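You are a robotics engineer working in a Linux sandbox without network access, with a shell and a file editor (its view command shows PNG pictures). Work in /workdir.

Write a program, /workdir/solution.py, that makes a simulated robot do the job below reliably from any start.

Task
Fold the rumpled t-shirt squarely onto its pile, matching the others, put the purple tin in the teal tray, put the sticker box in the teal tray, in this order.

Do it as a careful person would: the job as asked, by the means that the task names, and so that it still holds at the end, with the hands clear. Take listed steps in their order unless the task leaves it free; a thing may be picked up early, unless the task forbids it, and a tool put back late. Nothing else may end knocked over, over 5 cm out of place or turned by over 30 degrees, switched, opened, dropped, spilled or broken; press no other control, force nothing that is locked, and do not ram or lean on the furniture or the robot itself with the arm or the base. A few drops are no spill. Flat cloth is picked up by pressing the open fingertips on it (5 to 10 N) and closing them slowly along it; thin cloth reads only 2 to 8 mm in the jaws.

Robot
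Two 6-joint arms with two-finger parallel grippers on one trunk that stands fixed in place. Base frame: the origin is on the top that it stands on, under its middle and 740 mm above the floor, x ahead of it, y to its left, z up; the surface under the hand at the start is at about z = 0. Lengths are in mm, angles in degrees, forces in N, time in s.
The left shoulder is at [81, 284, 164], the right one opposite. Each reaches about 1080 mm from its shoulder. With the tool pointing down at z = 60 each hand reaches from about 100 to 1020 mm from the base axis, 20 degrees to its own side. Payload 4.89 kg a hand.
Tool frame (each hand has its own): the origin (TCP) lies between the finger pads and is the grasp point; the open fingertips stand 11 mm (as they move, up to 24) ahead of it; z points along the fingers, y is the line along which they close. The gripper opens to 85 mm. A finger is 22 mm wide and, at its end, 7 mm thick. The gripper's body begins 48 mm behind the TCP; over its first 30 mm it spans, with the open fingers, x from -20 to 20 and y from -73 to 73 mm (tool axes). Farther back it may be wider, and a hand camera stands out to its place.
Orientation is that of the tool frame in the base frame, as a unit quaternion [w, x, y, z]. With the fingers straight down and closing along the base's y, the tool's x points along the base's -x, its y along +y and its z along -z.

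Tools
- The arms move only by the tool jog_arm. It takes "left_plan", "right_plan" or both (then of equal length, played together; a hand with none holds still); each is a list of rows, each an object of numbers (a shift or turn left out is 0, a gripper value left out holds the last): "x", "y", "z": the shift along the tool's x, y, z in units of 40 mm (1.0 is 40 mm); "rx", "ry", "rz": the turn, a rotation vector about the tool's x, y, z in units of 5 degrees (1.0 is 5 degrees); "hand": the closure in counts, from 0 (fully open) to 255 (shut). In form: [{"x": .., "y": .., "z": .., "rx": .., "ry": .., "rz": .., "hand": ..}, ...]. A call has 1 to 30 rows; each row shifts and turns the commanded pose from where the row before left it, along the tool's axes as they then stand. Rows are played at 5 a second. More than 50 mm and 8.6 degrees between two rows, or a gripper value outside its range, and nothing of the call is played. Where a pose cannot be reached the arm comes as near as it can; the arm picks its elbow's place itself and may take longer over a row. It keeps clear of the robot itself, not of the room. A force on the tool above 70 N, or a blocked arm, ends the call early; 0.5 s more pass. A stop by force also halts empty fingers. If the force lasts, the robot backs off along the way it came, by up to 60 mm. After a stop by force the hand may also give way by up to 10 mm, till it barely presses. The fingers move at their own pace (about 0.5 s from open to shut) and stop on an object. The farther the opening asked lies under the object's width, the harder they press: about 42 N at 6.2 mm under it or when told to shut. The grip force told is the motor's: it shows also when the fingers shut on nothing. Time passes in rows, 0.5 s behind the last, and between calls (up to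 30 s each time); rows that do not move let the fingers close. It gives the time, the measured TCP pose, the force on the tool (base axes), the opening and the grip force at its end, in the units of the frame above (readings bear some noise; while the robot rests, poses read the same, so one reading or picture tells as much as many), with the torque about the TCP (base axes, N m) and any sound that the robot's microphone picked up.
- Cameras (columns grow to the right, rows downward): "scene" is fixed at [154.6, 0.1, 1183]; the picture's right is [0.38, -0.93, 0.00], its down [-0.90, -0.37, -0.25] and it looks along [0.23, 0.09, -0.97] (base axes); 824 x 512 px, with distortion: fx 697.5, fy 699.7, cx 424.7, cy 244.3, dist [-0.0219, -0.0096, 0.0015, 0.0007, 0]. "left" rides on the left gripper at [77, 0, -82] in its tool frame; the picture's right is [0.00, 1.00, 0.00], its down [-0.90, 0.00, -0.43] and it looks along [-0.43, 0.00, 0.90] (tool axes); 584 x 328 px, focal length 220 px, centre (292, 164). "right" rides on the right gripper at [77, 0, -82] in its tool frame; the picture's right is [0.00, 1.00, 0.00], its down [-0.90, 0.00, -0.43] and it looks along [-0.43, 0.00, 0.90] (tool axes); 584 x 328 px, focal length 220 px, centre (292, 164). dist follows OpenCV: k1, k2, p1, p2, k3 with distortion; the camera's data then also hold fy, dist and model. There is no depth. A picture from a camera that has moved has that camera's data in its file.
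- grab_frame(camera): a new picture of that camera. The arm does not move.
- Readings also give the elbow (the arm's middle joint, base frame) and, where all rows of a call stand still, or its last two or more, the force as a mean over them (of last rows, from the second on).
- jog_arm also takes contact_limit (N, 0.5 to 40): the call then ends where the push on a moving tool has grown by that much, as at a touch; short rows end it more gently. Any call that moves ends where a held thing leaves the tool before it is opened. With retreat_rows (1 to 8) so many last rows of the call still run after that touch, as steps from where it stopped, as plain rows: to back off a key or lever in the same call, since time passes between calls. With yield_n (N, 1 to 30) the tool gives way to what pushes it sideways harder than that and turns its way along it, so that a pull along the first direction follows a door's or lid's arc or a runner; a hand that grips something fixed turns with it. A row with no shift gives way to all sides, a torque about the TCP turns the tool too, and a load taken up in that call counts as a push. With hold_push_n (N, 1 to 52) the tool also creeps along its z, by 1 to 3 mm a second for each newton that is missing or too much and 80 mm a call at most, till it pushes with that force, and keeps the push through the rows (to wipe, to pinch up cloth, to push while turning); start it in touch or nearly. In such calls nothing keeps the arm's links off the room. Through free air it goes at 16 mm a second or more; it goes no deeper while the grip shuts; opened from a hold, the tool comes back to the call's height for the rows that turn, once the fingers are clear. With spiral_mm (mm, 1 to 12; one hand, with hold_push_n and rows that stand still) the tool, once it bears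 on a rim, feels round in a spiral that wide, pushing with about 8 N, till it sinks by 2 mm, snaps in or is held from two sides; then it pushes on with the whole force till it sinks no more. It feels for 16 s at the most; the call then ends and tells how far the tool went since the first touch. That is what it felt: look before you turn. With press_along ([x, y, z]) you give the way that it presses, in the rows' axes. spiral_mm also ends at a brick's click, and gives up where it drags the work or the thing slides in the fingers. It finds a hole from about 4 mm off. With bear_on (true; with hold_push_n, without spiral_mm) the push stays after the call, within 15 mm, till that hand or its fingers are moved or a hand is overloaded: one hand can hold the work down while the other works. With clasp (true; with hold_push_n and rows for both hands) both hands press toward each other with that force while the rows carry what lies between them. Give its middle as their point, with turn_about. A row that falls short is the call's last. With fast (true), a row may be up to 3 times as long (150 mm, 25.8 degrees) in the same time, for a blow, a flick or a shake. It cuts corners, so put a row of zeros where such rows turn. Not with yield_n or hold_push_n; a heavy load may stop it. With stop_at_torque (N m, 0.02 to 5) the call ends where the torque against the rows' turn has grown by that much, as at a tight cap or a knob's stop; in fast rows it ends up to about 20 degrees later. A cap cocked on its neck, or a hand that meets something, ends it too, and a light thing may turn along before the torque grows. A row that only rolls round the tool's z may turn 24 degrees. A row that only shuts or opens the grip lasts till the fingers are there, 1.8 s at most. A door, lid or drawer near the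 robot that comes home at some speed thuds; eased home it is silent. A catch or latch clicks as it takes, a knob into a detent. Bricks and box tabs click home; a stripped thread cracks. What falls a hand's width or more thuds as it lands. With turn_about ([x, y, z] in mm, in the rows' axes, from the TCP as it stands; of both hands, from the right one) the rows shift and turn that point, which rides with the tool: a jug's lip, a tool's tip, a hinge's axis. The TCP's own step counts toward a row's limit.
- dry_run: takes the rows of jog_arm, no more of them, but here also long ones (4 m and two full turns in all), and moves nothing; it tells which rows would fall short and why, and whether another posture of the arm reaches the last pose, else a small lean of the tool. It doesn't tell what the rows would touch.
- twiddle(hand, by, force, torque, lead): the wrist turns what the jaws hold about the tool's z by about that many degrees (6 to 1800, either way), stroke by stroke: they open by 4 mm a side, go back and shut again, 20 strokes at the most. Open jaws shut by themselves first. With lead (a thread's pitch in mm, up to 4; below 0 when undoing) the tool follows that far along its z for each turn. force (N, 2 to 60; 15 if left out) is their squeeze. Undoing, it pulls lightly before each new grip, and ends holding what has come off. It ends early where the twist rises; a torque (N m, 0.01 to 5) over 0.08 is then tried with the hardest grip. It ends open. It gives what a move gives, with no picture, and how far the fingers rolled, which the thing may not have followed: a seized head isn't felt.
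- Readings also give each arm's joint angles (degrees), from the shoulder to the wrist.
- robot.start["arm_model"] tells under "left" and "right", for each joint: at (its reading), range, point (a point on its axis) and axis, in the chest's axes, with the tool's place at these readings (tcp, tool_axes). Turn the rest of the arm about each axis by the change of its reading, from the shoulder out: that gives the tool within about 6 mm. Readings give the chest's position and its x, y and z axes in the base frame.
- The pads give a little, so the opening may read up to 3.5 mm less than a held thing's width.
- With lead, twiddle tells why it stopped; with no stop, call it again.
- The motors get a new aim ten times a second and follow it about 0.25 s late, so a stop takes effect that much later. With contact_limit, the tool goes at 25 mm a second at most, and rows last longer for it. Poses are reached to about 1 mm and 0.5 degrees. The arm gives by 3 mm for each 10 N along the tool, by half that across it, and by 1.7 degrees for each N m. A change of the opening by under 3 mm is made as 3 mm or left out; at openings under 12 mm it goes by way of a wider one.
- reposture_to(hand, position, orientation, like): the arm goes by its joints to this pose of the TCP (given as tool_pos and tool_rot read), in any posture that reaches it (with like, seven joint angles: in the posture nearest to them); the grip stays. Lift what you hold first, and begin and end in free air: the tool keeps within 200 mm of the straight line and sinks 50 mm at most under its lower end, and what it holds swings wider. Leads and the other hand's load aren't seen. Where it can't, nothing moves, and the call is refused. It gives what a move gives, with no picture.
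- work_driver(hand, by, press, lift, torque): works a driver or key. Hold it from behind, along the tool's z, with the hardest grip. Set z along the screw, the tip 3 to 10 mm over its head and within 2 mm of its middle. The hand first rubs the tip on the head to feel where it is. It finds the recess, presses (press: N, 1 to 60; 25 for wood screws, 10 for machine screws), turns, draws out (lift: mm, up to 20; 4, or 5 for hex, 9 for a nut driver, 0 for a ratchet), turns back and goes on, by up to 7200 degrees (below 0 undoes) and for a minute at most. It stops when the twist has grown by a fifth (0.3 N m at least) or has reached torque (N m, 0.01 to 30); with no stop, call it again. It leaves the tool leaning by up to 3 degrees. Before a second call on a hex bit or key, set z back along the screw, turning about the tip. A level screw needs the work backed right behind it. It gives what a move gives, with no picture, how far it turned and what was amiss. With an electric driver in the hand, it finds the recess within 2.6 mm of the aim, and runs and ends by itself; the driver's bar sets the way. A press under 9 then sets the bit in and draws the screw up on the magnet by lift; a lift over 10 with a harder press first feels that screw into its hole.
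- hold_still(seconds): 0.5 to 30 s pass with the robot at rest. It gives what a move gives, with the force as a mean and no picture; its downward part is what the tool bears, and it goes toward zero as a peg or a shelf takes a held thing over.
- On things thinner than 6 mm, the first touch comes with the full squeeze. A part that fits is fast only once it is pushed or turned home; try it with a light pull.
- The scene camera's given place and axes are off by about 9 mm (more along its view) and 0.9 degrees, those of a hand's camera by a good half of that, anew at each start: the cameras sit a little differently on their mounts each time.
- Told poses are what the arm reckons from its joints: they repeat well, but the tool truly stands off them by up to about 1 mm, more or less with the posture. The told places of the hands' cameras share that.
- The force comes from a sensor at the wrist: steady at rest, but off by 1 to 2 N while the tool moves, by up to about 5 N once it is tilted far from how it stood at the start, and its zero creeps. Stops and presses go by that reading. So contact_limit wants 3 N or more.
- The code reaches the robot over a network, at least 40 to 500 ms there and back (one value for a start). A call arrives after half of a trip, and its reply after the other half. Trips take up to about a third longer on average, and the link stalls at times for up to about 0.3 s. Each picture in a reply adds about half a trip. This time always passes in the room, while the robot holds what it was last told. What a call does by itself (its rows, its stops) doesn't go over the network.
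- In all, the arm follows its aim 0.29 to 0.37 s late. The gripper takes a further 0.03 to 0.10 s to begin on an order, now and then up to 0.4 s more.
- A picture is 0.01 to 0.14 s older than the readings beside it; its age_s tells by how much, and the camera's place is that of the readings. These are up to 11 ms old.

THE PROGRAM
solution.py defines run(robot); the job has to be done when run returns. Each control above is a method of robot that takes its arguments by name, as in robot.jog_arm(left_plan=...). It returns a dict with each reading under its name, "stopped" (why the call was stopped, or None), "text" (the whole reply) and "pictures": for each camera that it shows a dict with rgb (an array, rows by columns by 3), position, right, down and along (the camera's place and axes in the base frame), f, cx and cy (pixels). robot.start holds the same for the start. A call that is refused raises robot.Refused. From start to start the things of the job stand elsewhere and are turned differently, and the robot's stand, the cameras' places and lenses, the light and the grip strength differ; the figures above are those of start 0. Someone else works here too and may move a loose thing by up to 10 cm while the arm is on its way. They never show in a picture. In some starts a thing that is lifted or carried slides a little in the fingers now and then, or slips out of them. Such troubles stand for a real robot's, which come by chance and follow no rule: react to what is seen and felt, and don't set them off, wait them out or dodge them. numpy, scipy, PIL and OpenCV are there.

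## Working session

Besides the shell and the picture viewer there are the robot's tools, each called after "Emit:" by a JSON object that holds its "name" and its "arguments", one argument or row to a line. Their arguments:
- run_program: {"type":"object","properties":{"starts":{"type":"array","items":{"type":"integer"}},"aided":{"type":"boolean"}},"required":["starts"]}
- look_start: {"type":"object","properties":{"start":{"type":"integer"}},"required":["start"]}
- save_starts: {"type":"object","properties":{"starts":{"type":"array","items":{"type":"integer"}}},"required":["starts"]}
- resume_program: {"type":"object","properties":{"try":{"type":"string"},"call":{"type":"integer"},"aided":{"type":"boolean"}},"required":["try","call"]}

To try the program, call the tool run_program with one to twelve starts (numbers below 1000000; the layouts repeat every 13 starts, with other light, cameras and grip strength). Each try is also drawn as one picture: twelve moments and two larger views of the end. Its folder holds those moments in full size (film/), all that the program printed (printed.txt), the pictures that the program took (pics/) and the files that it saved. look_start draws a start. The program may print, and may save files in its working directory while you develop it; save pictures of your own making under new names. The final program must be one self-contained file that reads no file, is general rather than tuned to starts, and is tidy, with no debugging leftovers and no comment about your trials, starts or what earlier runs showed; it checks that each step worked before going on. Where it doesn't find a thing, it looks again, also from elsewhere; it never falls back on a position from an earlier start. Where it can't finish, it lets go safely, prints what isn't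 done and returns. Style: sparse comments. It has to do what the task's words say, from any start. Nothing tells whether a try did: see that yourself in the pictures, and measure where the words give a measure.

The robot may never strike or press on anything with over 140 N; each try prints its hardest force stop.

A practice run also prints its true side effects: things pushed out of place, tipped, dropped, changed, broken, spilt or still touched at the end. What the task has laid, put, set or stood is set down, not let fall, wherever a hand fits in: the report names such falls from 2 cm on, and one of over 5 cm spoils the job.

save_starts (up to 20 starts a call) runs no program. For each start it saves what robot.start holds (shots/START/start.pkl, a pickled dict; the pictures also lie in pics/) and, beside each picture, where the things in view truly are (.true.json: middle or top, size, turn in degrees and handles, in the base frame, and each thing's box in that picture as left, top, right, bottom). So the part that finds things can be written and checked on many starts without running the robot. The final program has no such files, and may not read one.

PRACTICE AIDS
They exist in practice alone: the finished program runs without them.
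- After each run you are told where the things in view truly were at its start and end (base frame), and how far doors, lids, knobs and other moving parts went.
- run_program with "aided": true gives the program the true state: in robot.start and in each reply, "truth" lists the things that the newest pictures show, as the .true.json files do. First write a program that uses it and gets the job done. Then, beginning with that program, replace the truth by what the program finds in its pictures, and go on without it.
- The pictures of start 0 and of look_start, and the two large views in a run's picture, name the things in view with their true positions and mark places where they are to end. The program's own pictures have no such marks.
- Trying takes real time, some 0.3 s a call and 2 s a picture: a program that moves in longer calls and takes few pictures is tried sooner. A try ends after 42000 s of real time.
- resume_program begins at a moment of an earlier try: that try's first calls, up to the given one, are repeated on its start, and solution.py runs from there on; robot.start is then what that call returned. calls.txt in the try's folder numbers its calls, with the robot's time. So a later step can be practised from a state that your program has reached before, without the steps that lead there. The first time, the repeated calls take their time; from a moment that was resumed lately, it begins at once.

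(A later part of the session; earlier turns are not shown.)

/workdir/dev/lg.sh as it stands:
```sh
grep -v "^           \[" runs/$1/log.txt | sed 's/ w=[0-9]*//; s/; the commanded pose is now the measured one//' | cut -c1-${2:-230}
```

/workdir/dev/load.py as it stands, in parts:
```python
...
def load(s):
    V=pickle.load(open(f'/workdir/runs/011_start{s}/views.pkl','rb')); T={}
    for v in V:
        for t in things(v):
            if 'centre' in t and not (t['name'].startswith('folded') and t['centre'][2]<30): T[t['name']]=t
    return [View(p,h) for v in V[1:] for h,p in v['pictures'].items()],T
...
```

View /workdir/pics/v.png

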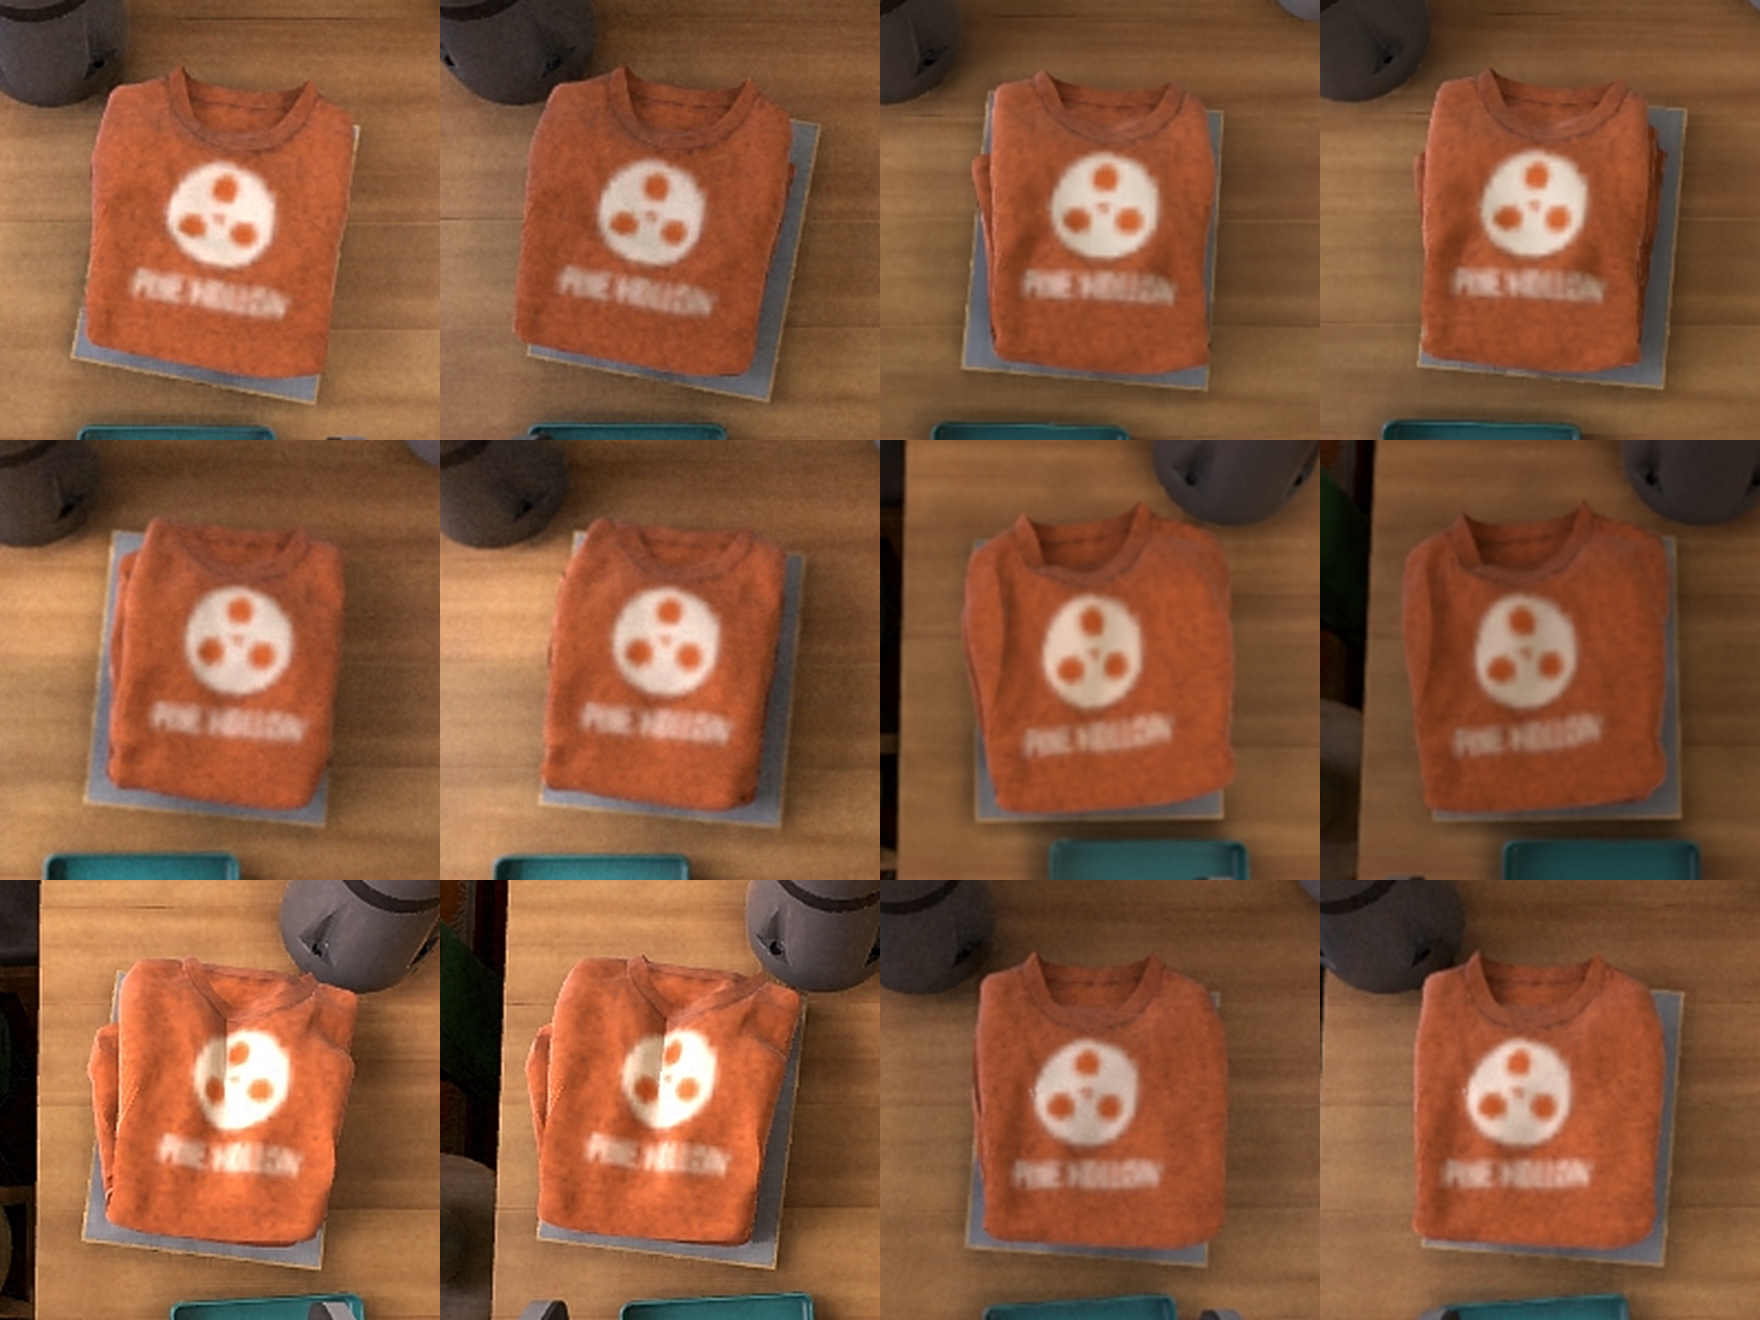

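```bash
cd /workdir; for s in 79 81 83 84 85 89; do echo == $s; grep -E "^KEEP .* stacked" runs/020_start$s/log.txt | cut -c1-900; grep -E "^SCENE" runs/020_start$s/log.txt | cut -c1-120; done; python3 - <<'E'
import json,glob
f=glob.glob(f'/workdir/shots/1/pics/*scene*.true.json')
t=json.load(open(f[0]))
t=t['things'] if isinstance(t,dict) else t
for x in t: print(x)
E
```

```text
== 79
KEEP 14 stacked call 179 t 342.3 {'name': 'orange t-shirt', 'centre': [278.0, -278.0, 67.0], 'corners': [[159.0, -358.0, 63.0], [365.0, -372.0, 72.0], [386.0, -199.0, 75.0], [180.0, -168.0, 59.0]], 'top_z': 87.0, 'own_corners': [[180.0, -334.0, 57.0], [218.0, -234.0, 62.0], [221.0, -301.0, 73.0], [215.0, -248.0, 60.0]], 'lies_open': 0.31, 'neck': [153.0, -251.0, 55.0]}
SCENE [ 266.62249756 -270.46768188] -9.659896850585929 225.2989959716797 183.34915161132812 46.0 lane -128.0 366.0 47.0 
== 81
KEEP 12 stacked call 174 t 297.7 {'name': 'orange t-shirt', 'centre': [281.0, -228.0, 67.0], 'corners': [[156.0, -308.0, 62.0], [373.0, -311.0, 71.0], [381.0, -146.0, 68.0], [160.0, -146.0, 57.0]], 'top_z': 88.0, 'own_corners': [[215.0, -275.0, 73.0], [215.0, -180.0, 67.0], [268.0, -182.0, 70.0], [233.0, -278.0, 63.0]], 'lies_open': 0.28, 'neck': [155.0, -218.0, 55.0]}
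SCENE [ 267.65341187 -224.64483643] -2.4366531372070224 225.41481018066406 180.6042938232422 48.0 lane -102.0 354.0 73.0
== 83
KEEP 12 stacked call 174 t 324.4 {'name': 'orange t-shirt', 'centre': [273.0, -241.0, 68.0], 'corners': [[144.0, -299.0, 56.0], [369.0, -324.0, 68.0], [382.0, -177.0, 68.0], [165.0, -136.0, 56.0]], 'top_z': 89.0, 'own_corners': [[188.0, -288.0, 58.0], [216.0, -193.0, 65.0], [252.0, -226.0, 58.0], [245.0, -303.0, 63.0]], 'lies_open': 0.29, 'neck': [148.0, -224.0, 54.0]}
SCENE [ 264.2645874  -238.76657104] -3.576332092285156 224.69049072265625 182.89703369140625 46.0 lane -110.0 342.0 65.0
== 84
KEEP 17 stacked call 265 t 545.6 {'name': 'orange t-shirt', 'centre': [296.0, -558.0, 67.0], 'corners': [[181.0, -462.0, 61.0], [203.0, -658.0, 67.0], [404.0, -636.0, 72.0], [381.0, -460.0, 66.0]], 'top_z': 88.0, 'own_corners': [[237.0, -622.0, 70.0], [225.0, -521.0, 65.0], [231.0, -555.0, 59.0], [248.0, -586.0, 60.0]], 'lies_open': 0.32, 'neck': [168.0, -569.0, 55.0]}
SCENE [ 286.78210449 -553.51361084] 3.5763344764709473 226.18756103515625 181.5247039794922 48.0 lane -418.0 144.0 -121.
== 85
KEEP 12 stacked call 174 t 346.5 {'name': 'orange t-shirt', 'centre': [267.0, -566.0, 69.0], 'corners': [[140.0, -634.0, 61.0], [356.0, -661.0, 64.0], [374.0, -492.0, 63.0], [174.0, -447.0, 58.0]], 'top_z': 93.0, 'own_corners': [[198.0, -638.0, 62.0], [214.0, -492.0, 58.0], [224.0, -499.0, 60.0], [199.0, -623.0, 55.0]], 'lies_open': 0.31, 'neck': [142.0, -537.0, 51.0]}
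SCENE [ 264.54486084 -564.46209717] -4.763648986816415 227.0532684326172 181.54434204101562 48.0 lane -420.0 156.0 -109.
== 89
KEEP 15 stacked call 181 t 330.1 {'name': 'orange t-shirt', 'centre': [275.0, -261.0, 67.0], 'corners': [[156.0, -348.0, 66.0], [366.0, -354.0, 79.0], [371.0, -170.0, 70.0], [164.0, -174.0, 55.0]], 'top_z': 85.0, 'own_corners': [[201.0, -325.0, 58.0], [222.0, -207.0, 69.0], [250.0, -272.0, 71.0], [205.0, -283.0, 63.0]], 'lies_open': 0.31, 'neck': [144.0, -260.0, 55.0]}
SCENE [ 264.49389648 -256.14556885] -2.385940551757805 226.97146606445312 181.26112365722656 46.0 lane -130.0 404.0 45.0
{'name': 'orange t-shirt', 'centre': [512.0, 41.0, 32.0], 'corners': [[414.0, 85.0, 2.0], [583.0, -59.0, 4.0], [613.0, -10.0, 4.0], [464.0, 158.0, 8.0]], 'top_z': 111.0, 'own_corners': [[591.0, 45.0, 1.0], [519.0, 36.0, 1.0], [463.0, 139.0, 1.0], [567.0, -36.0, 1.0]], 'lies_open': 0.2, 'neck': [428.0, 63.0, 5.0], 'box': [336, 166, 403, 247]}
{'name': 'purple tin', 'centre': [583.0, -261.0, 9.0], 'size': [50.0, 50.0, 18.0], 'yaw': 79.0, 'tilt': 0, 'foot_top_z': [0.0, 18.0], 'box': [359, 92, 376, 110]}
{'name': 'tee tray', 'top': [482.0, -303.0, 4.0], 'size': [164.0, 94.0], 'yaw': 90.0}
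{'name': 'sticker box', 'centre': [574.0, -354.0, 10.0], 'size': [70.0, 45.0, 20.0], 'yaw': 89.0, 'tilt': 0, 'foot_top_z': [0.0, 20.0], 'box': [367, 58, 387, 86]}
{'name': 'teal tray', 'centre': [482.0, -303.0, 11.0], 'size': [170.0, 100.0, 22.0], 'yaw': 90.0, 'tilt': 0, 'foot_top_z': [0.0, 22.0], 'box': [382, 63, 426, 123]}
{'name': 'shirt basket', 'centre': [328.0, 511.0, 45.0], 'size': [310.0, 250.0, 90.0], 'yaw': -174.0, 'tilt': 0, 'foot_top_z': [0.0, 90.0], 'box': [336, 359, 462, 443]}
{'name': 'folded orange t-shirt', 'centre': [264.0, -269.0, 43.0], 'size': [189.0, 229.0, 21.0], 'yaw': 81.0, 'tilt': 0, 'foot_top_z': [33.0, 54.0], 'box': [432, 76, 518, 152]}
{'name': 'folded orange t-shirt', 'centre': [267.0, -256.0, 22.0], 'size': [189.0, 229.0, 21.0], 'yaw': 78.0, 'tilt': 0, 'foot_top_z': [10.0, 34.0], 'box': [429, 90, 515, 157]}
{'name': 'shirt board', 'centre': [266.0, -264.0, 6.0], 'size': [220.0, 260.0, 12.0], 'yaw': 79.0, 'tilt': 0, 'foot_top_z': [0.0, 12.0], 'box': [419, 71, 529, 168]}
```

```bash
cd /workdir; for s in 86 87 88; do echo == $s; sh dev/lg.sh 020_start$s 250 | sed -n '/^spread/,$p' | cut -c1-250 | grep -v "^KEEP" | head -48; done
```

```text
== 86
spread [235, 75] -4.2 L 439 W 303 neck 3 full 1.0 sleeves 235 creased 0.101 slack 0.0
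    #105 t=176.4 n=15  | l [257, 218, 101] e=[-1, 0, -2] F=[0.4, 0.7, 0.2] g=25.9/0.1 | r [589, 270, 100] e=[-2, 0, -3] F=[0.0, -0.3, -0.4] g=26.4/0.0  
    #106 t=177.5 n=2  | l [257, 219, 32] e=[0, 0, -1] F=[-0.3, 0.2, 0.2] g=25.9/0.1 | r [589, 270, 30] e=[-2, 0, -3] F=[-0.4, 0.2, 0.5] g=26.4/0.1  
    #107 t=184.8 n=6 {'hold_push_n': 7} | l [258, 218, 27] e=[0, 0, -6] F=[-0.1, -1.0, 6.5] g=2.9/9.3 | r [590, 271, 26] e=[-1, 1, -7] F=[-0.8, -0.4, 7.2] g=0.0/41.6  
    #108 t=185.7 n=1  | r [590, 270, 44] e=[-1, -1, -4] F=[-1.2, -0.5, -1.6] g=0.0/34.3  
    #109 t=186.6 n=1  | r [590, 270, 30] e=[-1, 0, -3] F=[0.5, -0.6, -0.6] g=25.9/0.0  
    #110 t=193.7 n=6 {'hold_push_n': 9} | r [591, 270, 26] e=[0, 0, -6] F=[0.2, -1.0, 8.8] g=3.1/4.5  
    #111 t=196.6 n=10  | l [247, 82, 27] e=[-1, 1, -4] F=[0.6, 2.0, 0.4] g=2.4/8.9 | r [571, 0, 27] e=[0, 0, -4] F=[-0.1, 0.3, -0.4] g=1.6/41.9  
    #112 t=197.7 n=1  | l [247, 81, 28] e=[-1, 0, -3] F=[1.0, 2.4, 2.4] g=22.8/0.1  
    #113 t=198.8 n=2  | l [244, 59, 102] e=[-1, 0, -4] F=[0.5, 1.7, -0.4] g=22.3/0.1  
    #114 t=202.3 n=14  | l [540, 149, 326] e=[0, -2, -4] F=[-0.5, 0.0, 0.0] g=85.2/0.1  
EXCESS 1 7.4 sleeve 234 out 225 lean 45
    #117 t=203.6 n=1  | r [571, -14, 27] e=[0, -1, -4] F=[0.2, 1.5, -1.0] g=1.6/42.3  
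EXCESS 1 1.7 sleeve 234 out 225 lean 45
    #119 t=204.9 n=1  | r [571, -14, 28] e=[1, 0, -3] F=[-1.1, 1.0, 1.0] g=22.1/0.1  
    #120 t=206.0 n=2  | r [570, -36, 103] e=[1, -1, -4] F=[-0.5, 0.6, -1.9] g=21.6/0.1  
    #122 t=207.0 n=1  | r [570, -36, 146] e=[0, 0, -4] F=[-1.0, 0.8, -1.6] g=21.6/0.1  
    #124 t=211.0 n=15  | l [450, 199, 437] e=[0, -3, -3] F=[0.2, 0.4, -0.1] g=85.2/0.1 | r [452, -117, 436] e=[2, 1, -4] F=[-0.1, 0.1, -1.4] g=85.2/0.1  
RECT [443, -14] -4.2 449 326 0.744 [[-203.0, 157.0, -76.0], [-140.0, 161.0, -77.0], [-77.0, 160.0, -79.0], [-14.0, 161.0, -85.0], [49.0, 163.0, -139.0], [112.0, 160.0, -163.0], [175.0, 157.0, -87.0]]
cannot too near the other arm at [246.  86.  62.]
cannot too near the other arm at [245.  75. 115.]
    #129 t=216.1 n=14  | l [558, -172, 96] e=[-1, -1, -6] F=[-0.5, 0.3, 0.2] g=26.4/0.1 | r [235, -68, 100] e=[0, -2, -4] F=[-0.2, 0.0, -0.3] g=26.4/0.0  
    #130 t=217.4 n=2  | l [558, -173, 36] e=[-1, -1, 3] F=[0.4, 0.1, 0.9] g=26.4/0.3 | r [234, -68, 39] e=[0, -1, 6] F=[-0.7, -0.4, -2.2] g=26.4/0.0 STOP stopped in row 2 (left hand): the force on the tool passed its limit at 81 N (the readings are f
TROUBLE stopped in row 2 (left hand): the force on the tool passed its limit at 81 N (the readings are from after the stop)
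    #132 t=218.8 n=3  | l [558, -173, 150] e=[0, 0, 0] F=[-0.4, 0.1, -0.3] g=26.4/0.1 | r [235, -68, 150] e=[0, 0, 0] F=[-0.9, -0.1, -1.1] g=26.4/0.0  
    #134 t=222.2 n=13  | l [451, 201, 440] e=[1, -1, 0] F=[-0.3, 0.2, 0.1] g=85.2/0.1 | r [450, -117, 440] e=[0, 1, 0] F=[-0.7, 0.5, -1.5] g=84.8/0.1  
STAGE 0 folded area 109468.0 hem False up False L False
    #139 t=226.7 n=12  | r [430, -429, 450] e=[0, 1, 0] F=[0.5, 0.3, -1.7] g=29.5/0.0  
    #140 t=230.2 n=14  | l [653, 88, 103] e=[0, 0, 0] F=[-0.1, 0.5, 0.2] g=26.4/0.1  
    #141 t=231.3 n=2  | l [653, 89, 32] e=[0, 0, -1] F=[0.0, 0.5, 0.5] g=26.4/0.0  
    #142 t=240.6 n=6 {'hold_push_n': 7} | l [653, 89, 27] e=[0, 0, -6] F=[-0.5, 1.7, 6.5] g=4.0/8.9  
    #143 t=243.9 n=13  | l [667, 42, 557] e=[1, 0, -3] F=[-0.5, 0.3, -0.7] g=3.6/6.8  
    #144 t=245.2 n=3  | l [667, 42, 557] e=[1, 0, -3] F=[-0.4, 0.5, -0.9] g=3.6/7.1  
    #145 t=249.6 n=18  | l [194, 42, 40] e=[-1, 0, -2] F=[0.1, 0.6, 0.6] g=3.6/7.7  
    #146 t=250.7 n=1  | l [194, 42, 40] e=[-1, 0, -2] F=[-0.3, 0.4, 0.2] g=29.5/0.0  
    #147 t=251.8 n=2  | l [194, 42, 125] e=[-1, 0, -2] F=[-0.3, 0.6, 0.3] g=29.5/0.1  
    #149 t=252.8 n=1  | l [194, 42, 148] e=[-1, 0, -2] F=[-0.2, 0.4, -0.2] g=29.5/0.0  
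    #151 t=256.2 n=13  | l [451, 203, 438] e=[1, 1, -2] F=[-0.6, 0.5, -0.3] g=85.2/0.1 | r [450, -117, 440] e=[0, 1, 0] F=[-0.4, -0.2, -1.0] g=84.8/0.0  
STAGE 1 drawn area 36064.0 hem None up None L None
    #156 t=260.4 n=12  | r [429, -430, 450] e=[-1, 0, 0] F=[-0.7, 0.2, -1.1] g=30.0/0.1  
    #157 t=263.9 n=14  | l [497, 33, 100] e=[-1, 1, -4] F=[-0.2, 0.4, 0.6] g=26.4/0.0  
    #158 t=265.0 n=2  | l [496, 33, 30] e=[-1, 0, -3] F=[-0.1, 0.5, 0.4] g=26.4/0.1  
    #159 t=271.9 n=6 {'hold_push_n': 7} | l [497, 33, 28] e=[0, 0, -5] F=[-0.3, -0.7, 7.1] g=3.1/13.8  
    #160 t=275.4 n=14  | l [666, 38, 558] e=[0, -4, -2] F=[-0.6, 0.3, -1.1] g=3.1/12.7  
    #161 t=276.7 n=3  | l [666, 38, 558] e=[0, -4, -2] F=[-1.0, 0.2, -1.4] g=3.1/12.8  
    #162 t=281.2 n=18  | l [195, 44, 40] e=[0, 2, -2] F=[0.0, 0.6, 0.2] g=3.1/12.8  
    #163 t=282.3 n=1  | l [195, 44, 40] e=[0, 2, -2] F=[-0.4, 0.5, -0.2] g=30.0/0.1  
    #164 t=283.4 n=2  | l [196, 43, 125] e=[1, 1, -2] F=[0.0, 0.3, -0.4] g=30.0/0.1  
== 87
spread [229, 138] 3.1 L 434 W 308 neck 17 full 1.0 sleeves 180 creased 0.0 slack 0.0
    #128 t=230.1 n=15  | l [240, 286, 100] e=[-1, -1, -3] F=[0.1, -0.6, 0.6] g=25.5/0.1 | r [557, 307, 98] e=[1, 1, -5] F=[0.1, 0.1, 0.3] g=26.1/0.0  
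    #129 t=231.2 n=2  | l [240, 286, 30] e=[-1, -1, -2] F=[-0.7, -0.6, 0.9] g=25.5/0.1 | r [557, 307, 29] e=[1, 0, -4] F=[-0.4, 0.1, 1.1] g=26.1/0.2  
    #130 t=238.5 n=6 {'hold_push_n': 7} | l [240, 286, 27] e=[-1, -1, -5] F=[0.1, 0.0, 6.8] g=2.4/13.7 | r [557, 307, 28] e=[1, 1, -5] F=[-0.2, -1.2, 7.6] g=5.1/8.1  
    #131 t=240.8 n=7  | l [244, 142, 28] e=[-2, 0, -3] F=[-0.3, -2.6, 0.8] g=2.4/13.2 | r [563, 177, 28] e=[0, 0, -3] F=[-0.5, 0.5, 0.0] g=4.8/7.0  
    #132 t=241.9 n=1  | l [244, 142, 28] e=[-2, 0, -3] F=[-0.2, -1.6, 2.3] g=22.5/0.0  
    #133 t=243.2 n=2  | l [246, 120, 104] e=[-1, 0, -3] F=[-1.1, -2.4, 0.0] g=22.5/0.0  
    #134 t=246.7 n=14  | l [518, 251, 326] e=[1, -2, -4] F=[0.1, -0.5, 0.5] g=85.2/0.1  
EXCESS 1 5.0 sleeve 164 out 165 lean 45
    #137 t=247.9 n=1  | r [562, 169, 28] e=[-2, 0, -3] F=[0.1, 0.5, -0.6] g=4.8/6.9  
EXCESS 1 0.7 sleeve 164 out 165 lean 45
    #139 t=249.3 n=1  | r [562, 168, 28] e=[-1, 0, -3] F=[0.4, 0.0, 1.6] g=21.9/0.1  
    #140 t=250.4 n=2  | r [564, 146, 103] e=[-1, 0, -4] F=[-0.3, 0.1, -1.5] g=21.9/0.0  
    #142 t=251.4 n=1  | r [564, 146, 146] e=[-1, 0, -4] F=[0.1, 0.4, -1.1] g=21.9/0.0  
    #144 t=255.3 n=15  | l [452, 278, 436] e=[2, -2, -4] F=[0.0, -0.5, 0.3] g=85.2/0.1 | r [448, -40, 437] e=[-2, 0, -3] F=[0.4, 0.1, -0.4] g=85.2/0.1  
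RECT [443, 98] 3.1 450 286 0.827 [[-203.0, 138.0, -102.0], [-140.0, 139.0, -108.0], [-77.0, 142.0, -111.0], [-14.0, 143.0, -116.0], [49.0, 141.0, -126.0], [112.0, 136.0, -143.0], [175.0, 137.0, -80.0]]
cannot too near the other arm at [566. 135.  74.]
cannot too near the other arm at [564. 159.  35.]
cannot too near the other arm at [234. 129. 121.]
cannot too near the other arm at [566. 124.  66.]
cannot too near the other arm at [565. 143.  35.]
cannot too near the other arm at [234. 129. 121.]
cannot too near the other arm at [567. 108.  62.]
cannot too near the other arm at [566. 128.  35.]
cannot too near the other arm at [234. 129. 121.]
cannot too near the other arm at [568.  99.  53.]
cannot too near the other arm at [567. 113.  35.]
cannot too near the other arm at [234. 129. 121.]
TROUBLE no way to reach it
    #148 t=259.5 n=2  | l [452, 278, 436] e=[2, -2, -4] F=[-0.1, -0.7, -0.2] g=85.2/0.0 | r [448, -40, 437] e=[-2, 0, -3] F=[0.2, 0.1, -0.8] g=85.2/0.1  
STAGE 0 folded area 106472.0 hem False up False L False
    #153 t=263.8 n=12  | r [427, -430, 447] e=[-3, 0, -3] F=[0.8, 0.2, 0.2] g=29.7/0.0  
    #154 t=267.3 n=14  | l [642, 198, 97] e=[-1, -2, -6] F=[-0.5, -0.2, 0.8] g=25.5/0.1  
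    #155 t=268.4 n=2  | l [642, 198, 28] e=[-1, -2, -5] F=[-0.9, -0.2, 0.9] g=25.5/0.0  
    #156 t=275.5 n=6 {'hold_push_n': 7} | l [642, 198, 26] e=[-1, -2, -7] F=[-1.1, -1.4, 7.3] g=3.9/7.8  
    #157 t=278.9 n=13  | l [668, 139, 558] e=[0, -2, -2] F=[-1.0, 0.7, 0.1] g=3.6/5.8  
    #158 t=280.2 n=3  | l [668, 139, 558] e=[0, -2, -2] F=[-1.0, 0.7, 0.2] g=3.6/5.7  
    #159 t=284.5 n=18  | l [194, 140, 48] e=[0, 0, -2] F=[-0.7, -0.3, 0.3] g=3.6/5.6  
    #160 t=285.6 n=1  | l [196, 140, 48] e=[0, -1, -2] F=[-0.4, -0.3, 0.6] g=29.7/0.0  
    #161 t=286.8 n=2  | l [194, 139, 134] e=[-1, -2, -1] F=[-0.4, -0.2, 0.3] g=29.7/0.1  
    #163 t=287.7 n=1  | l [195, 139, 148] e=[0, -2, -2] F=[-0.1, -0.2, 0.6] g=29.7/0.2  
    #165 t=291.2 n=13  | l [450, 278, 439] e=[0, -2, -1] F=[-1.2, 0.1, 0.6] g=85.2/0.1 | r [448, -40, 437] e=[-2, 0, -3] F=[0.5, -0.3, 0.2] g=85.2/0.0  
STAGE 1 drawn area 50364.0 hem None up None L None
    #170 t=295.6 n=12  | r [427, -430, 447] e=[-3, 0, -3] F=[0.5, 0.9, 0.2] g=30.3/0.0  
    #171 t=299.1 n=14  | l [606, 83, 100] e=[0, -1, -2] F=[-0.8, -0.4, 0.8] g=26.1/0.1  
    #172 t=300.3 n=2  | l [606, 83, 31] e=[0, -1, -2] F=[-0.5, 0.2, 0.4] g=26.1/0.1  
    #173 t=307.4 n=6 {'hold_push_n': 7} | l [606, 84, 26] e=[1, 0, -6] F=[0.1, -1.5, 7.3] g=3.9/6.7  
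    #174 t=310.7 n=13  | l [671, 139, 557] e=[3, -2, -3] F=[0.1, 0.6, 0.0] g=3.9/6.3  
== 88
spread [235, 8] 2.4 L 429 W 307 neck 18 full 0.998 sleeves 212 creased 0.014 slack 0.0
    #127 t=262.6 n=14  | l [239, 158, 98] e=[-1, 2, -5] F=[0.2, 0.2, 0.2] g=26.2/0.0 | r [556, 217, 98] e=[-1, -1, -5] F=[-0.8, 0.1, 0.4] g=25.8/0.0  
    #128 t=264.0 n=2  | l [239, 158, 29] e=[-1, 1, -4] F=[0.0, 0.7, -0.2] g=26.2/0.0 | r [556, 217, 29] e=[-1, 0, -4] F=[-0.4, -0.2, 0.5] g=25.8/0.1  
    #129 t=271.4 n=6 {'hold_push_n': 7} | l [240, 156, 26] e=[0, 0, -7] F=[0.7, -0.6, 6.1] g=3.0/3.7 | r [556, 217, 26] e=[-1, 0, -6] F=[-1.6, -0.9, 6.8] g=2.3/40.0  
    #130 t=274.2 n=8  | l [245, 12, 28] e=[-1, 1, -3] F=[0.0, -1.3, -1.1] g=2.3/40.2 | r [565, -6, 27] e=[-1, 0, -4] F=[-1.5, 0.7, 0.4] g=1.9/39.5  
    #131 t=275.6 n=1  | l [245, 12, 28] e=[-1, 1, -3] F=[0.3, -0.5, 1.4] g=22.4/0.0  
    #132 t=276.9 n=2  | l [246, -11, 104] e=[0, 1, -2] F=[-0.4, -1.0, -1.5] g=22.4/0.1  
    #133 t=281.0 n=14  | l [519, 118, 328] e=[-1, 1, -2] F=[-0.5, 0.0, -0.7] g=85.1/0.1  
EXCESS 1 5.2 sleeve 209 out 205 lean 45
    #136 t=283.0 n=1  | r [567, -14, 27] e=[-1, 0, -4] F=[-1.8, 0.6, 0.1] g=1.9/39.8  
EXCESS 1 3.3 sleeve 209 out 205 lean 45
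    #138 t=285.0 n=1  | r [567, -15, 28] e=[0, 0, -3] F=[-1.4, 0.6, 2.4] g=22.4/0.2  
    #139 t=286.4 n=2  | r [567, -37, 103] e=[-1, 0, -4] F=[-1.5, 0.1, -0.1] g=22.0/0.1  
    #141 t=287.9 n=1  | r [567, -37, 146] e=[-1, 0, -4] F=[-1.4, -0.1, -0.1] g=22.0/0.2  
    #143 t=292.3 n=15  | l [449, 169, 438] e=[-1, 0, -2] F=[0.1, 0.2, -0.9] g=85.1/0.1 | r [450, -151, 437] e=[0, 0, -3] F=[-0.3, 0.0, -0.3] g=85.1/0.1  
RECT [444, -52] 2.4 448 317 0.757 [[-202.0, 145.0, -85.0], [-139.0, 150.0, -86.0], [-77.0, 154.0, -90.0], [-14.0, 156.0, -90.0], [49.0, 159.0, -138.0], [111.0, 157.0, -158.0], [174.0, 158.0, -72.0]]
cannot too near things at the fingers, left at [ 575. -191.   33.]
cannot too near things at the fingers, left at [ 575. -191.   33.]
cannot too near things at the fingers, left at [ 575. -191.   33.]
cannot too near the other arm at [233.  24. 107.]
    #148 t=299.0 n=14  | l [573, -182, 100] e=[-1, 1, -3] F=[-0.2, 0.2, -0.2] g=26.2/0.0 | r [239, -137, 100] e=[-1, 0, -3] F=[-0.9, 0.0, 0.7] g=26.2/0.0  
    #149 t=300.4 n=2  | l [574, -182, 36] e=[-1, 1, 3] F=[-2.9, 2.0, 12.3] g=26.2/0.1 | r [238, -138, 30] e=[-1, -1, -3] F=[-0.4, -0.3, 0.9] g=26.2/0.1  
    #150 t=303.8 n=6 {'hold_push_n': 7} | r [239, -137, 26] e=[0, 0, -7] F=[-0.2, 0.7, 4.8] g=2.3/39.5 | l [573, -182, 26] e=[-1, 1, -7] F=[-1.9, 2.0, 9.5] g=0.0/32.2  
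    #151 t=305.0 n=1  | l [574, -183, 44] e=[0, 0, -4] F=[0.0, 0.3, -0.9] g=0.0/31.8  
    #152 t=306.9 n=1  | l [576, -183, 33] e=[1, 0, 0] F=[-0.4, 0.6, 7.7] g=28.1/0.7  
    #153 t=310.1 n=6 {'hold_push_n': 9} | l [575, -183, 26] e=[1, 0, -7] F=[-2.5, 2.3, 11.6] g=0.0/31.9  
    #154 t=311.2 n=1  | l [574, -183, 42] e=[-1, 0, -6] F=[-0.1, 0.2, -0.7] g=0.0/31.8  
TROUBLE no cloth in the fingers
    #157 t=313.6 n=3  | l [573, -182, 164] e=[-1, 1, -6] F=[0.0, 0.4, -0.5] g=0.0/32.6  
    #158 t=317.1 n=13  | l [397, 284, 464] e=[-3, -1, -6] F=[-0.2, 0.5, -0.5] g=30.0/0.1  
    #159 t=322.4 n=21  | r [401, 9, 38] e=[1, 0, -2] F=[-0.3, -0.1, 4.9] g=2.3/40.0  
    #160 t=324.5 n=1  | r [401, 9, 38] e=[1, 0, -2] F=[-0.6, 0.0, 1.8] g=39.9/0.0  
    #161 t=326.0 n=2  | r [401, 8, 122] e=[1, 0, -3] F=[-0.9, -0.3, -0.2] g=40.3/0.1  
    #163 t=327.4 n=1  | r [400, 9, 146] e=[0, 0, -4] F=[-0.5, -0.5, 0.2] g=40.3/0.1  
    #165 t=331.4 n=13  | l [447, 168, 434] e=[-3, -1, -6] F=[-0.2, 0.7, -0.2] g=85.1/0.1 | r [450, -149, 438] e=[0, 2, -2] F=[-0.7, -0.1, -0.2] g=85.1/0.0  
STAGE 0 heap area 32156.0 hem None up None L None
    #170 t=337.2 n=12  | l [397, 284, 465] e=[-3, -1, -5] F=[0.2, 0.0, -0.5] g=30.0/0.1  
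    #171 t=340.8 n=13  | r [451, -27, 187] e=[0, 0, -3] F=[-0.5, 0.0, 0.7] g=50.2/0.1  
    #172 t=342.4 n=3  | r [451, -28, 73] e=[0, 0, -2] F=[-0.4, -0.4, 0.5] g=50.2/0.2  
    #173 t=344.0 n=1  | r [451, -28, 73] e=[0, -1, -2] F=[-0.1, -0.5, 0.5] g=0.0/32.3  
    #174 t=345.9 n=1  | r [451, -28, 52] e=[0, -1, -2] F=[-0.6, -0.1, 1.1] g=50.2/0.0  
    #175 t=347.9 n=1  | r [451, -28, 52] e=[0, -1, -2] F=[-0.6, -0.2, 1.0] g=0.0/32.0  
    #176 t=349.8 n=1  | r [451, -28, 36] e=[0, -1, -2] F=[-0.8, -0.5, 1.8] g=50.5/0.4  
    #177 t=355.7 n=1  | r [451, -28, 35] e=[0, -1, -3] F=[-0.3, -0.7, 1.4] g=3.0/5.4  
    #178 t=358.5 n=9  | r [580, 10, 317] e=[0, 0, -3] F=[-0.7, -0.1, -0.4] g=3.0/5.8  
    #179 t=360.1 n=3  | r [580, 10, 317] e=[0, 1, -3] F=[-0.7, 0.0, -0.6] g=3.0/5.6  
    #180 t=363.5 n=12  | r [280, 9, 32] e=[0, 0, -2] F=[0.8, -0.4, 2.4] g=3.0/5.4  
    #181 t=364.9 n=1  | r [281, 8, 32] e=[1, -1, -2] F=[-0.1, 0.0, 1.5] g=30.0/0.0  
```

```bash
cd /workdir; for s in 78 82 84; do echo == $s; sh dev/lg.sh 020_start$s 200 | grep -E "STAGE|TROUBLE|spread|KEEP .* shirt|STOP" | sed "s/{'name.*'own_corners'/ /" | cut -c1-200; done; cat dev/kz.py; python3 dev/kz.py 020 420 4 78:5,6,7,10,11,12 82:6,7,8,9,10,11
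```

```text
== 78
KEEP 2 shirt call 27 t 34.3 {'name': 'orange t-shirt', 'centre': [518.0, 59.0, 32.0], 'corners': [[417.0, 110.0, 4.0], [566.0, -58.0, 8.0], [616.0, 15.0, 2.0], [447.0, 159.0, 4.0]], 'top_z': 111.0, 'o
STAGE 0 heap area 26744.0 hem None up None L None
KEEP 3 shirt call 44 t 59.2 {'name': 'orange t-shirt', 'centre': [367.0, 48.0, 19.0], 'corners': [[246.0, 72.0, 27.0], [262.0, 14.0, 20.0], [515.0, -54.0, 4.0], [507.0, 131.0, 17.0]], 'top_z': 72.0, '
STAGE 1 drawn area 16884.0 hem None up None L None
KEEP 4 shirt call 61 t 91.6 {'name': 'orange t-shirt', 'centre': [413.0, 50.0, 12.0], 'corners': [[154.0, 36.0, 7.0], [164.0, 15.0, 25.0], [602.0, 2.0, 2.0], [564.0, 149.0, 2.0]], 'top_z': 41.0, 'own_
STAGE 2 hung area 39608.0 hem None up None L None
KEEP 5 shirt call 83 t 131.9 {'name': 'orange t-shirt', 'centre': [475.0, -22.0, 5.0], 'corners': [[278.0, 154.0, 11.0], [278.0, -171.0, 8.0], [721.0, -96.0, 12.0], [584.0, 213.0, 4.0]], 'top_z': 25.0
STAGE 3 laid area 110544.0 hem [[285, 154], [581, 210]] up False L 356
KEEP 6 shirt call 103 t 170.7 {'name': 'orange t-shirt', 'centre': [452.0, 32.0, 5.0], 'corners': [[219.0, 146.0, 6.0], [240.0, -139.0, 11.0], [588.0, -136.0, 11.0], [583.0, 230.0, 8.0]], 'top_z': 27.
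STAGE 4 hemmed area 122892.0 hem None up None L None
KEEP 7 shirt call 123 t 209.6 {'name': 'orange t-shirt', 'centre': [437.0, -35.0, 5.0], 'corners': [[342.0, 183.0, 12.0], [198.0, -121.0, 1.0], [630.0, -135.0, 6.0], [632.0, 127.0, 12.0]], 'top_z': 28
STAGE 5 laid area 79300.0 hem None up None L None
KEEP 8 shirt call 146 t 250.0 {'name': 'orange t-shirt', 'centre': [443.0, -17.0, 9.0], 'corners': [[210.0, -123.0, 8.0], [568.0, -175.0, 13.0], [561.0, 122.0, 2.0], [361.0, 192.0, 2.0]], 'top_z': 39.
STAGE 6 laid area 79800.0 hem None up None L None
KEEP 9 shirt call 169 t 289.8 {'name': 'orange t-shirt', 'centre': [387.0, 10.0, 9.0], 'corners': [[212.0, -118.0, 19.0], [544.0, -158.0, 3.0], [565.0, 125.0, 12.0], [371.0, 224.0, 9.0]], 'top_z': 35.
STAGE 7 laid area 104748.0 hem None up None L None
KEEP 10 shirt call 189 t 325.2 {'name': 'orange t-shirt', 'centre': [449.0, -13.0, 7.0], 'corners': [[269.0, 178.0, 2.0], [227.0, -138.0, 16.0], [634.0, -127.0, 22.0], [585.0, 205.0, 5.0]], 'top_z': 3
STAGE 8 laid area 115656.0 hem [[273, 176], [582, 201]] up False L 356
KEEP 11 shirt call 209 t 359.7 {'name': 'orange t-shirt', 'centre': [459.0, 48.0, 5.0], 'corners': [[235.0, 197.0, 16.0], [238.0, -127.0, 2.0], [601.0, -128.0, 9.0], [591.0, 235.0, 10.0]], 'top_z': 28
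STAGE 9 hemmed area 129476.0 hem None up None L None
KEEP 12 shirt call 229 t 398.1 {'name': 'orange t-shirt', 'centre': [431.0, -33.0, 7.0], 'corners': [[214.0, -119.0, 14.0], [623.0, -140.0, 7.0], [619.0, 143.0, 8.0], [312.0, 171.0, 12.0]], 'top_z': 3
STAGE 10 laid area 100436.0 hem [[314, 160], [617, 138]] up False L 323
== 82
KEEP 2 shirt call 27 t 36.5 {'name': 'orange t-shirt', 'centre': [518.0, 59.0, 32.0], 'corners': [[417.0, 110.0, 4.0], [566.0, -58.0, 8.0], [616.0, 15.0, 2.0], [447.0, 159.0, 4.0]], 'top_z': 111.0, 'o
STAGE 0 heap area 27256.0 hem None up None L None
KEEP 3 shirt call 44 t 61.9 {'name': 'orange t-shirt', 'centre': [369.0, 53.0, 21.0], 'corners': [[247.0, 73.0, 22.0], [284.0, -1.0, 29.0], [504.0, -26.0, 4.0], [491.0, 138.0, 28.0]], 'top_z': 78.0, '
STAGE 1 drawn area 29816.0 hem None up None L None
KEEP 4 shirt call 61 t 90.9 {'name': 'orange t-shirt', 'centre': [341.0, 44.0, 16.0], 'corners': [[161.0, 50.0, 18.0], [247.0, -76.0, 8.0], [506.0, 12.0, 35.0], [443.0, 143.0, 8.0]], 'top_z': 51.0, 'o
STAGE 2 hung area 44588.0 hem None up None L None
KEEP 5 shirt call 86 t 135.9 {'name': 'orange t-shirt', 'centre': [408.0, -36.0, 12.0], 'corners': [[250.0, 116.0, 12.0], [209.0, -114.0, 7.0], [623.0, -72.0, 14.0], [499.0, 77.0, 5.0]], 'top_z': 43.0
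STAGE 3 laid area 61032.0 hem None up None L None
KEEP 6 shirt call 110 t 178.0 {'name': 'orange t-shirt', 'centre': [503.0, -80.0, 13.0], 'corners': [[236.0, -91.0, 2.0], [706.0, -128.0, 12.0], [713.0, -100.0, 2.0], [419.0, 74.0, 4.0]], 'top_z': 43.
STAGE 4 laid area 58124.0 hem None up None L None
KEEP 7 shirt call 131 t 216.5 {'name': 'orange t-shirt', 'centre': [406.0, 117.0, 6.0], 'corners': [[262.0, -97.0, 12.0], [569.0, -97.0, 12.0], [629.0, 218.0, 6.0], [188.0, 219.0, 12.0]], 'top_z': 29.
STAGE 5 laid area 128780.0 hem [[561, -95], [263, -94]] up False L 420
KEEP 8 shirt call 152 t 258.0 {'name': 'orange t-shirt', 'centre': [397.0, -4.0, 7.0], 'corners': [[171.0, 73.0, 20.0], [178.0, -161.0, 35.0], [541.0, -159.0, 13.0], [532.0, 180.0, 7.0]], 'top_z': 44.
STAGE 6 hemmed area 114408.0 hem None up None L None
KEEP 9 shirt call 172 t 298.3 {'name': 'orange t-shirt', 'centre': [423.0, 10.0, 6.0], 'corners': [[263.0, 202.0, 2.0], [229.0, -89.0, 9.0], [619.0, -93.0, 15.0], [573.0, 224.0, 2.0]], 'top_z': 29.0, 
STAGE 7 laid area 103880.0 hem [[260, 196], [569, 224]] up False L 314
KEEP 10 shirt call 192 t 338.4 {'name': 'orange t-shirt', 'centre': [386.0, 52.0, 18.0], 'corners': [[313.0, 164.0, 11.0], [403.0, -138.0, 13.0], [486.0, -9.0, 2.0], [415.0, 235.0, 7.0]], 'top_z': 71.
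STAGE 8 hemmed area 44124.0 hem None up None L None
KEEP 11 shirt call 214 t 380.9 {'name': 'orange t-shirt', 'centre': [418.0, -21.0, 8.0], 'corners': [[241.0, 149.0, 2.0], [239.0, -110.0, 30.0], [618.0, -110.0, 8.0], [556.0, 166.0, 4.0]], 'top_z': 42
STAGE 9 laid area 87480.0 hem [[246, 146], [553, 165]] up False L 282
== 84
KEEP 2 shirt call 27 t 42.2 {'name': 'orange t-shirt', 'centre': [518.0, -141.0, 32.0], 'corners': [[417.0, -89.0, 4.0], [566.0, -258.0, 8.0], [617.0, -185.0, 2.0], [447.0, -41.0, 4.0]], 'top_z': 111.
STAGE 0 heap area 27644.0 hem None up None L None
KEEP 3 shirt call 44 t 75.4 {'name': 'orange t-shirt', 'centre': [373.0, -109.0, 19.0], 'corners': [[272.0, -150.0, 5.0], [508.0, -219.0, 6.0], [512.0, -30.0, 22.0], [252.0, -87.0, 22.0]], 'top_z': 71
STAGE 1 drawn area 33724.0 hem None up None L None
KEEP 4 shirt call 61 t 116.7 {'name': 'orange t-shirt', 'centre': [421.0, -120.0, 13.0], 'corners': [[180.0, -153.0, 4.0], [604.0, -191.0, 4.0], [607.0, -35.0, 11.0], [212.0, -88.0, 10.0]], 'top_z': 5
STAGE 2 hung area 52812.0 hem None up None L None
KEEP 5 shirt call 87 t 167.1 {'name': 'orange t-shirt', 'centre': [434.0, -40.0, 6.0], 'corners': [[167.0, 54.0, 2.0], [302.0, -243.0, 2.0], [609.0, -147.0, 2.0], [663.0, 64.0, 3.0]], 'top_z': 28.0, '
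STAGE 3 laid area 100904.0 hem None up None L None
    #94 t=191.5 n=26  | l [518, -190, 396] e=[-42, 92, -4] F=[-0.2, -0.4, -0.4] g=2.3/13.2 | r [261, -296, 398] e=[-20, -15, -2] F=[1.1, -0.7, -0.2] g=0.0/0.1 STOP stopped in row 22 (right hand): the 
TROUBLE stopped in row 22 (right hand): the held thing left the tool
KEEP 6 shirt call 107 t 210.9 {'name': 'orange t-shirt', 'centre': [428.0, -128.0, 14.0], 'corners': [[196.0, -101.0, 2.0], [186.0, -150.0, 15.0], [565.0, -227.0, 2.0], [646.0, -30.0, 9.0]], 'top_z': 
STAGE 4 hung area 48688.0 hem None up None L None
KEEP 7 shirt call 128 t 258.9 {'name': 'orange t-shirt', 'centre': [403.0, -39.0, 6.0], 'corners': [[176.0, 85.0, 2.0], [270.0, -201.0, 2.0], [576.0, -133.0, 2.0], [665.0, 70.0, 6.0]], 'top_z': 29.0, 
STAGE 5 laid area 93504.0 hem None up None L None
KEEP 8 shirt call 150 t 303.6 {'name': 'orange t-shirt', 'centre': [401.0, -51.0, 5.0], 'corners': [[157.0, 34.0, 8.0], [253.0, -257.0, 11.0], [554.0, -255.0, 10.0], [650.0, 62.0, 11.0]], 'top_z': 22.
STAGE 6 laid area 110700.0 hem [[553, -249], [252, -252]] up True L 316
KEEP 9 shirt call 170 t 349.9 {'name': 'orange t-shirt', 'centre': [448.0, -117.0, 6.0], 'corners': [[227.0, -257.0, 9.0], [557.0, -323.0, 8.0], [621.0, -12.0, 11.0], [243.0, 41.0, 10.0]], 'top_z': 31
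STAGE 7 hemmed area 131524.0 hem [[223, -250], [244, 41]] up False L 424
spread [234, -104] -1.4 L 424 W 292 neck 20 full 0.99 sleeves 192 creased 0.0 slack 0.0
KEEP 10 shirt call 191 t 395.3 {'name': 'orange t-shirt', 'centre': [459.0, -112.0, 6.0], 'corners': [[239.0, 27.0, 6.0], [248.0, -279.0, 9.0], [587.0, -277.0, 8.0], [588.0, 49.0, 1.0]], 'top_z': 34.0
STAGE 8 hemmed area 131524.0 hem [[246, -270], [238, 24]] up False L 430
spread [242, -123] 4.1 L 430 W 295 neck 19 full 0.997 sleeves 179 creased 0.0 slack 0.5
KEEP 12 shirt call 209 t 428.0 {'name': 'orange t-shirt', 'centre': [458.0, -132.0, 7.0], 'corners': [[220.0, -42.0, 9.0], [241.0, -274.0, 9.0], [587.0, -277.0, 9.0], [666.0, -47.0, 8.0]], 'top_z': 34
KEEP 15 shirt call 230 t 468.7 {'name': 'orange t-shirt', 'centre': [455.0, -107.0, 9.0], 'corners': [[219.0, -46.0, 9.0], [228.0, -203.0, 12.0], [648.0, -152.0, 14.0], [625.0, -8.0, 11.0]], 'top_z': 
KEEP 16 shirt call 244 t 497.6 {'name': 'orange t-shirt', 'centre': [526.0, -100.0, 16.0], 'corners': [[427.0, -16.0, 16.0], [438.0, -197.0, 12.0], [637.0, -164.0, 21.0], [623.0, -11.0, 2.0]], 'top_z'
TROUBLE the shirt does not lie squarely on the pile
exec(open('/workdir/dev/ks.py').read().split("if __name__")[0])
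# kz.py RUN size cols s:k,k,k s:k ...
run,size,cols=sys.argv[1],int(sys.argv[2]),int(sys.argv[3]); T=[]
for item in sys.argv[4:]:
    s,ks=item.split(':'); d=f'/workdir/runs/{run}_start{s}' if '_' not in s else f'/workdir/runs/{s.replace("_","_start")}'
    sc=pickle.load(open(d+'/scene.pkl','rb'))
    for k in ks.split(','):
        f=glob.glob(f'{d}/k{int(k):02d}_*.pkl')[0]
        if 'shirt' in f:
            r,c=((CORNER-vec(440,sc['middle']))/CELL).astype(int); im=blend(views_of(f))[r-125:r+125,c-125:c+125].astype(float)
            t=Image.fromarray(np.clip(im*125/np.median(im[...,0])*1.35,0,255).astype(np.uint8)).resize((size,size),Image.LANCZOS)
        else: t=tile(f,sc,size)
        ImageDraw.Draw(t).text((3,3),f'{s} {k}'); T.append(t)
W=Image.new('RGB',(size*cols,size*((len(T)+cols-1)//cols)))
for i,t in enumerate(T): W.paste(t,(i%cols*size,i//cols*size))
W.save('/workdir/pics/v.png')
```

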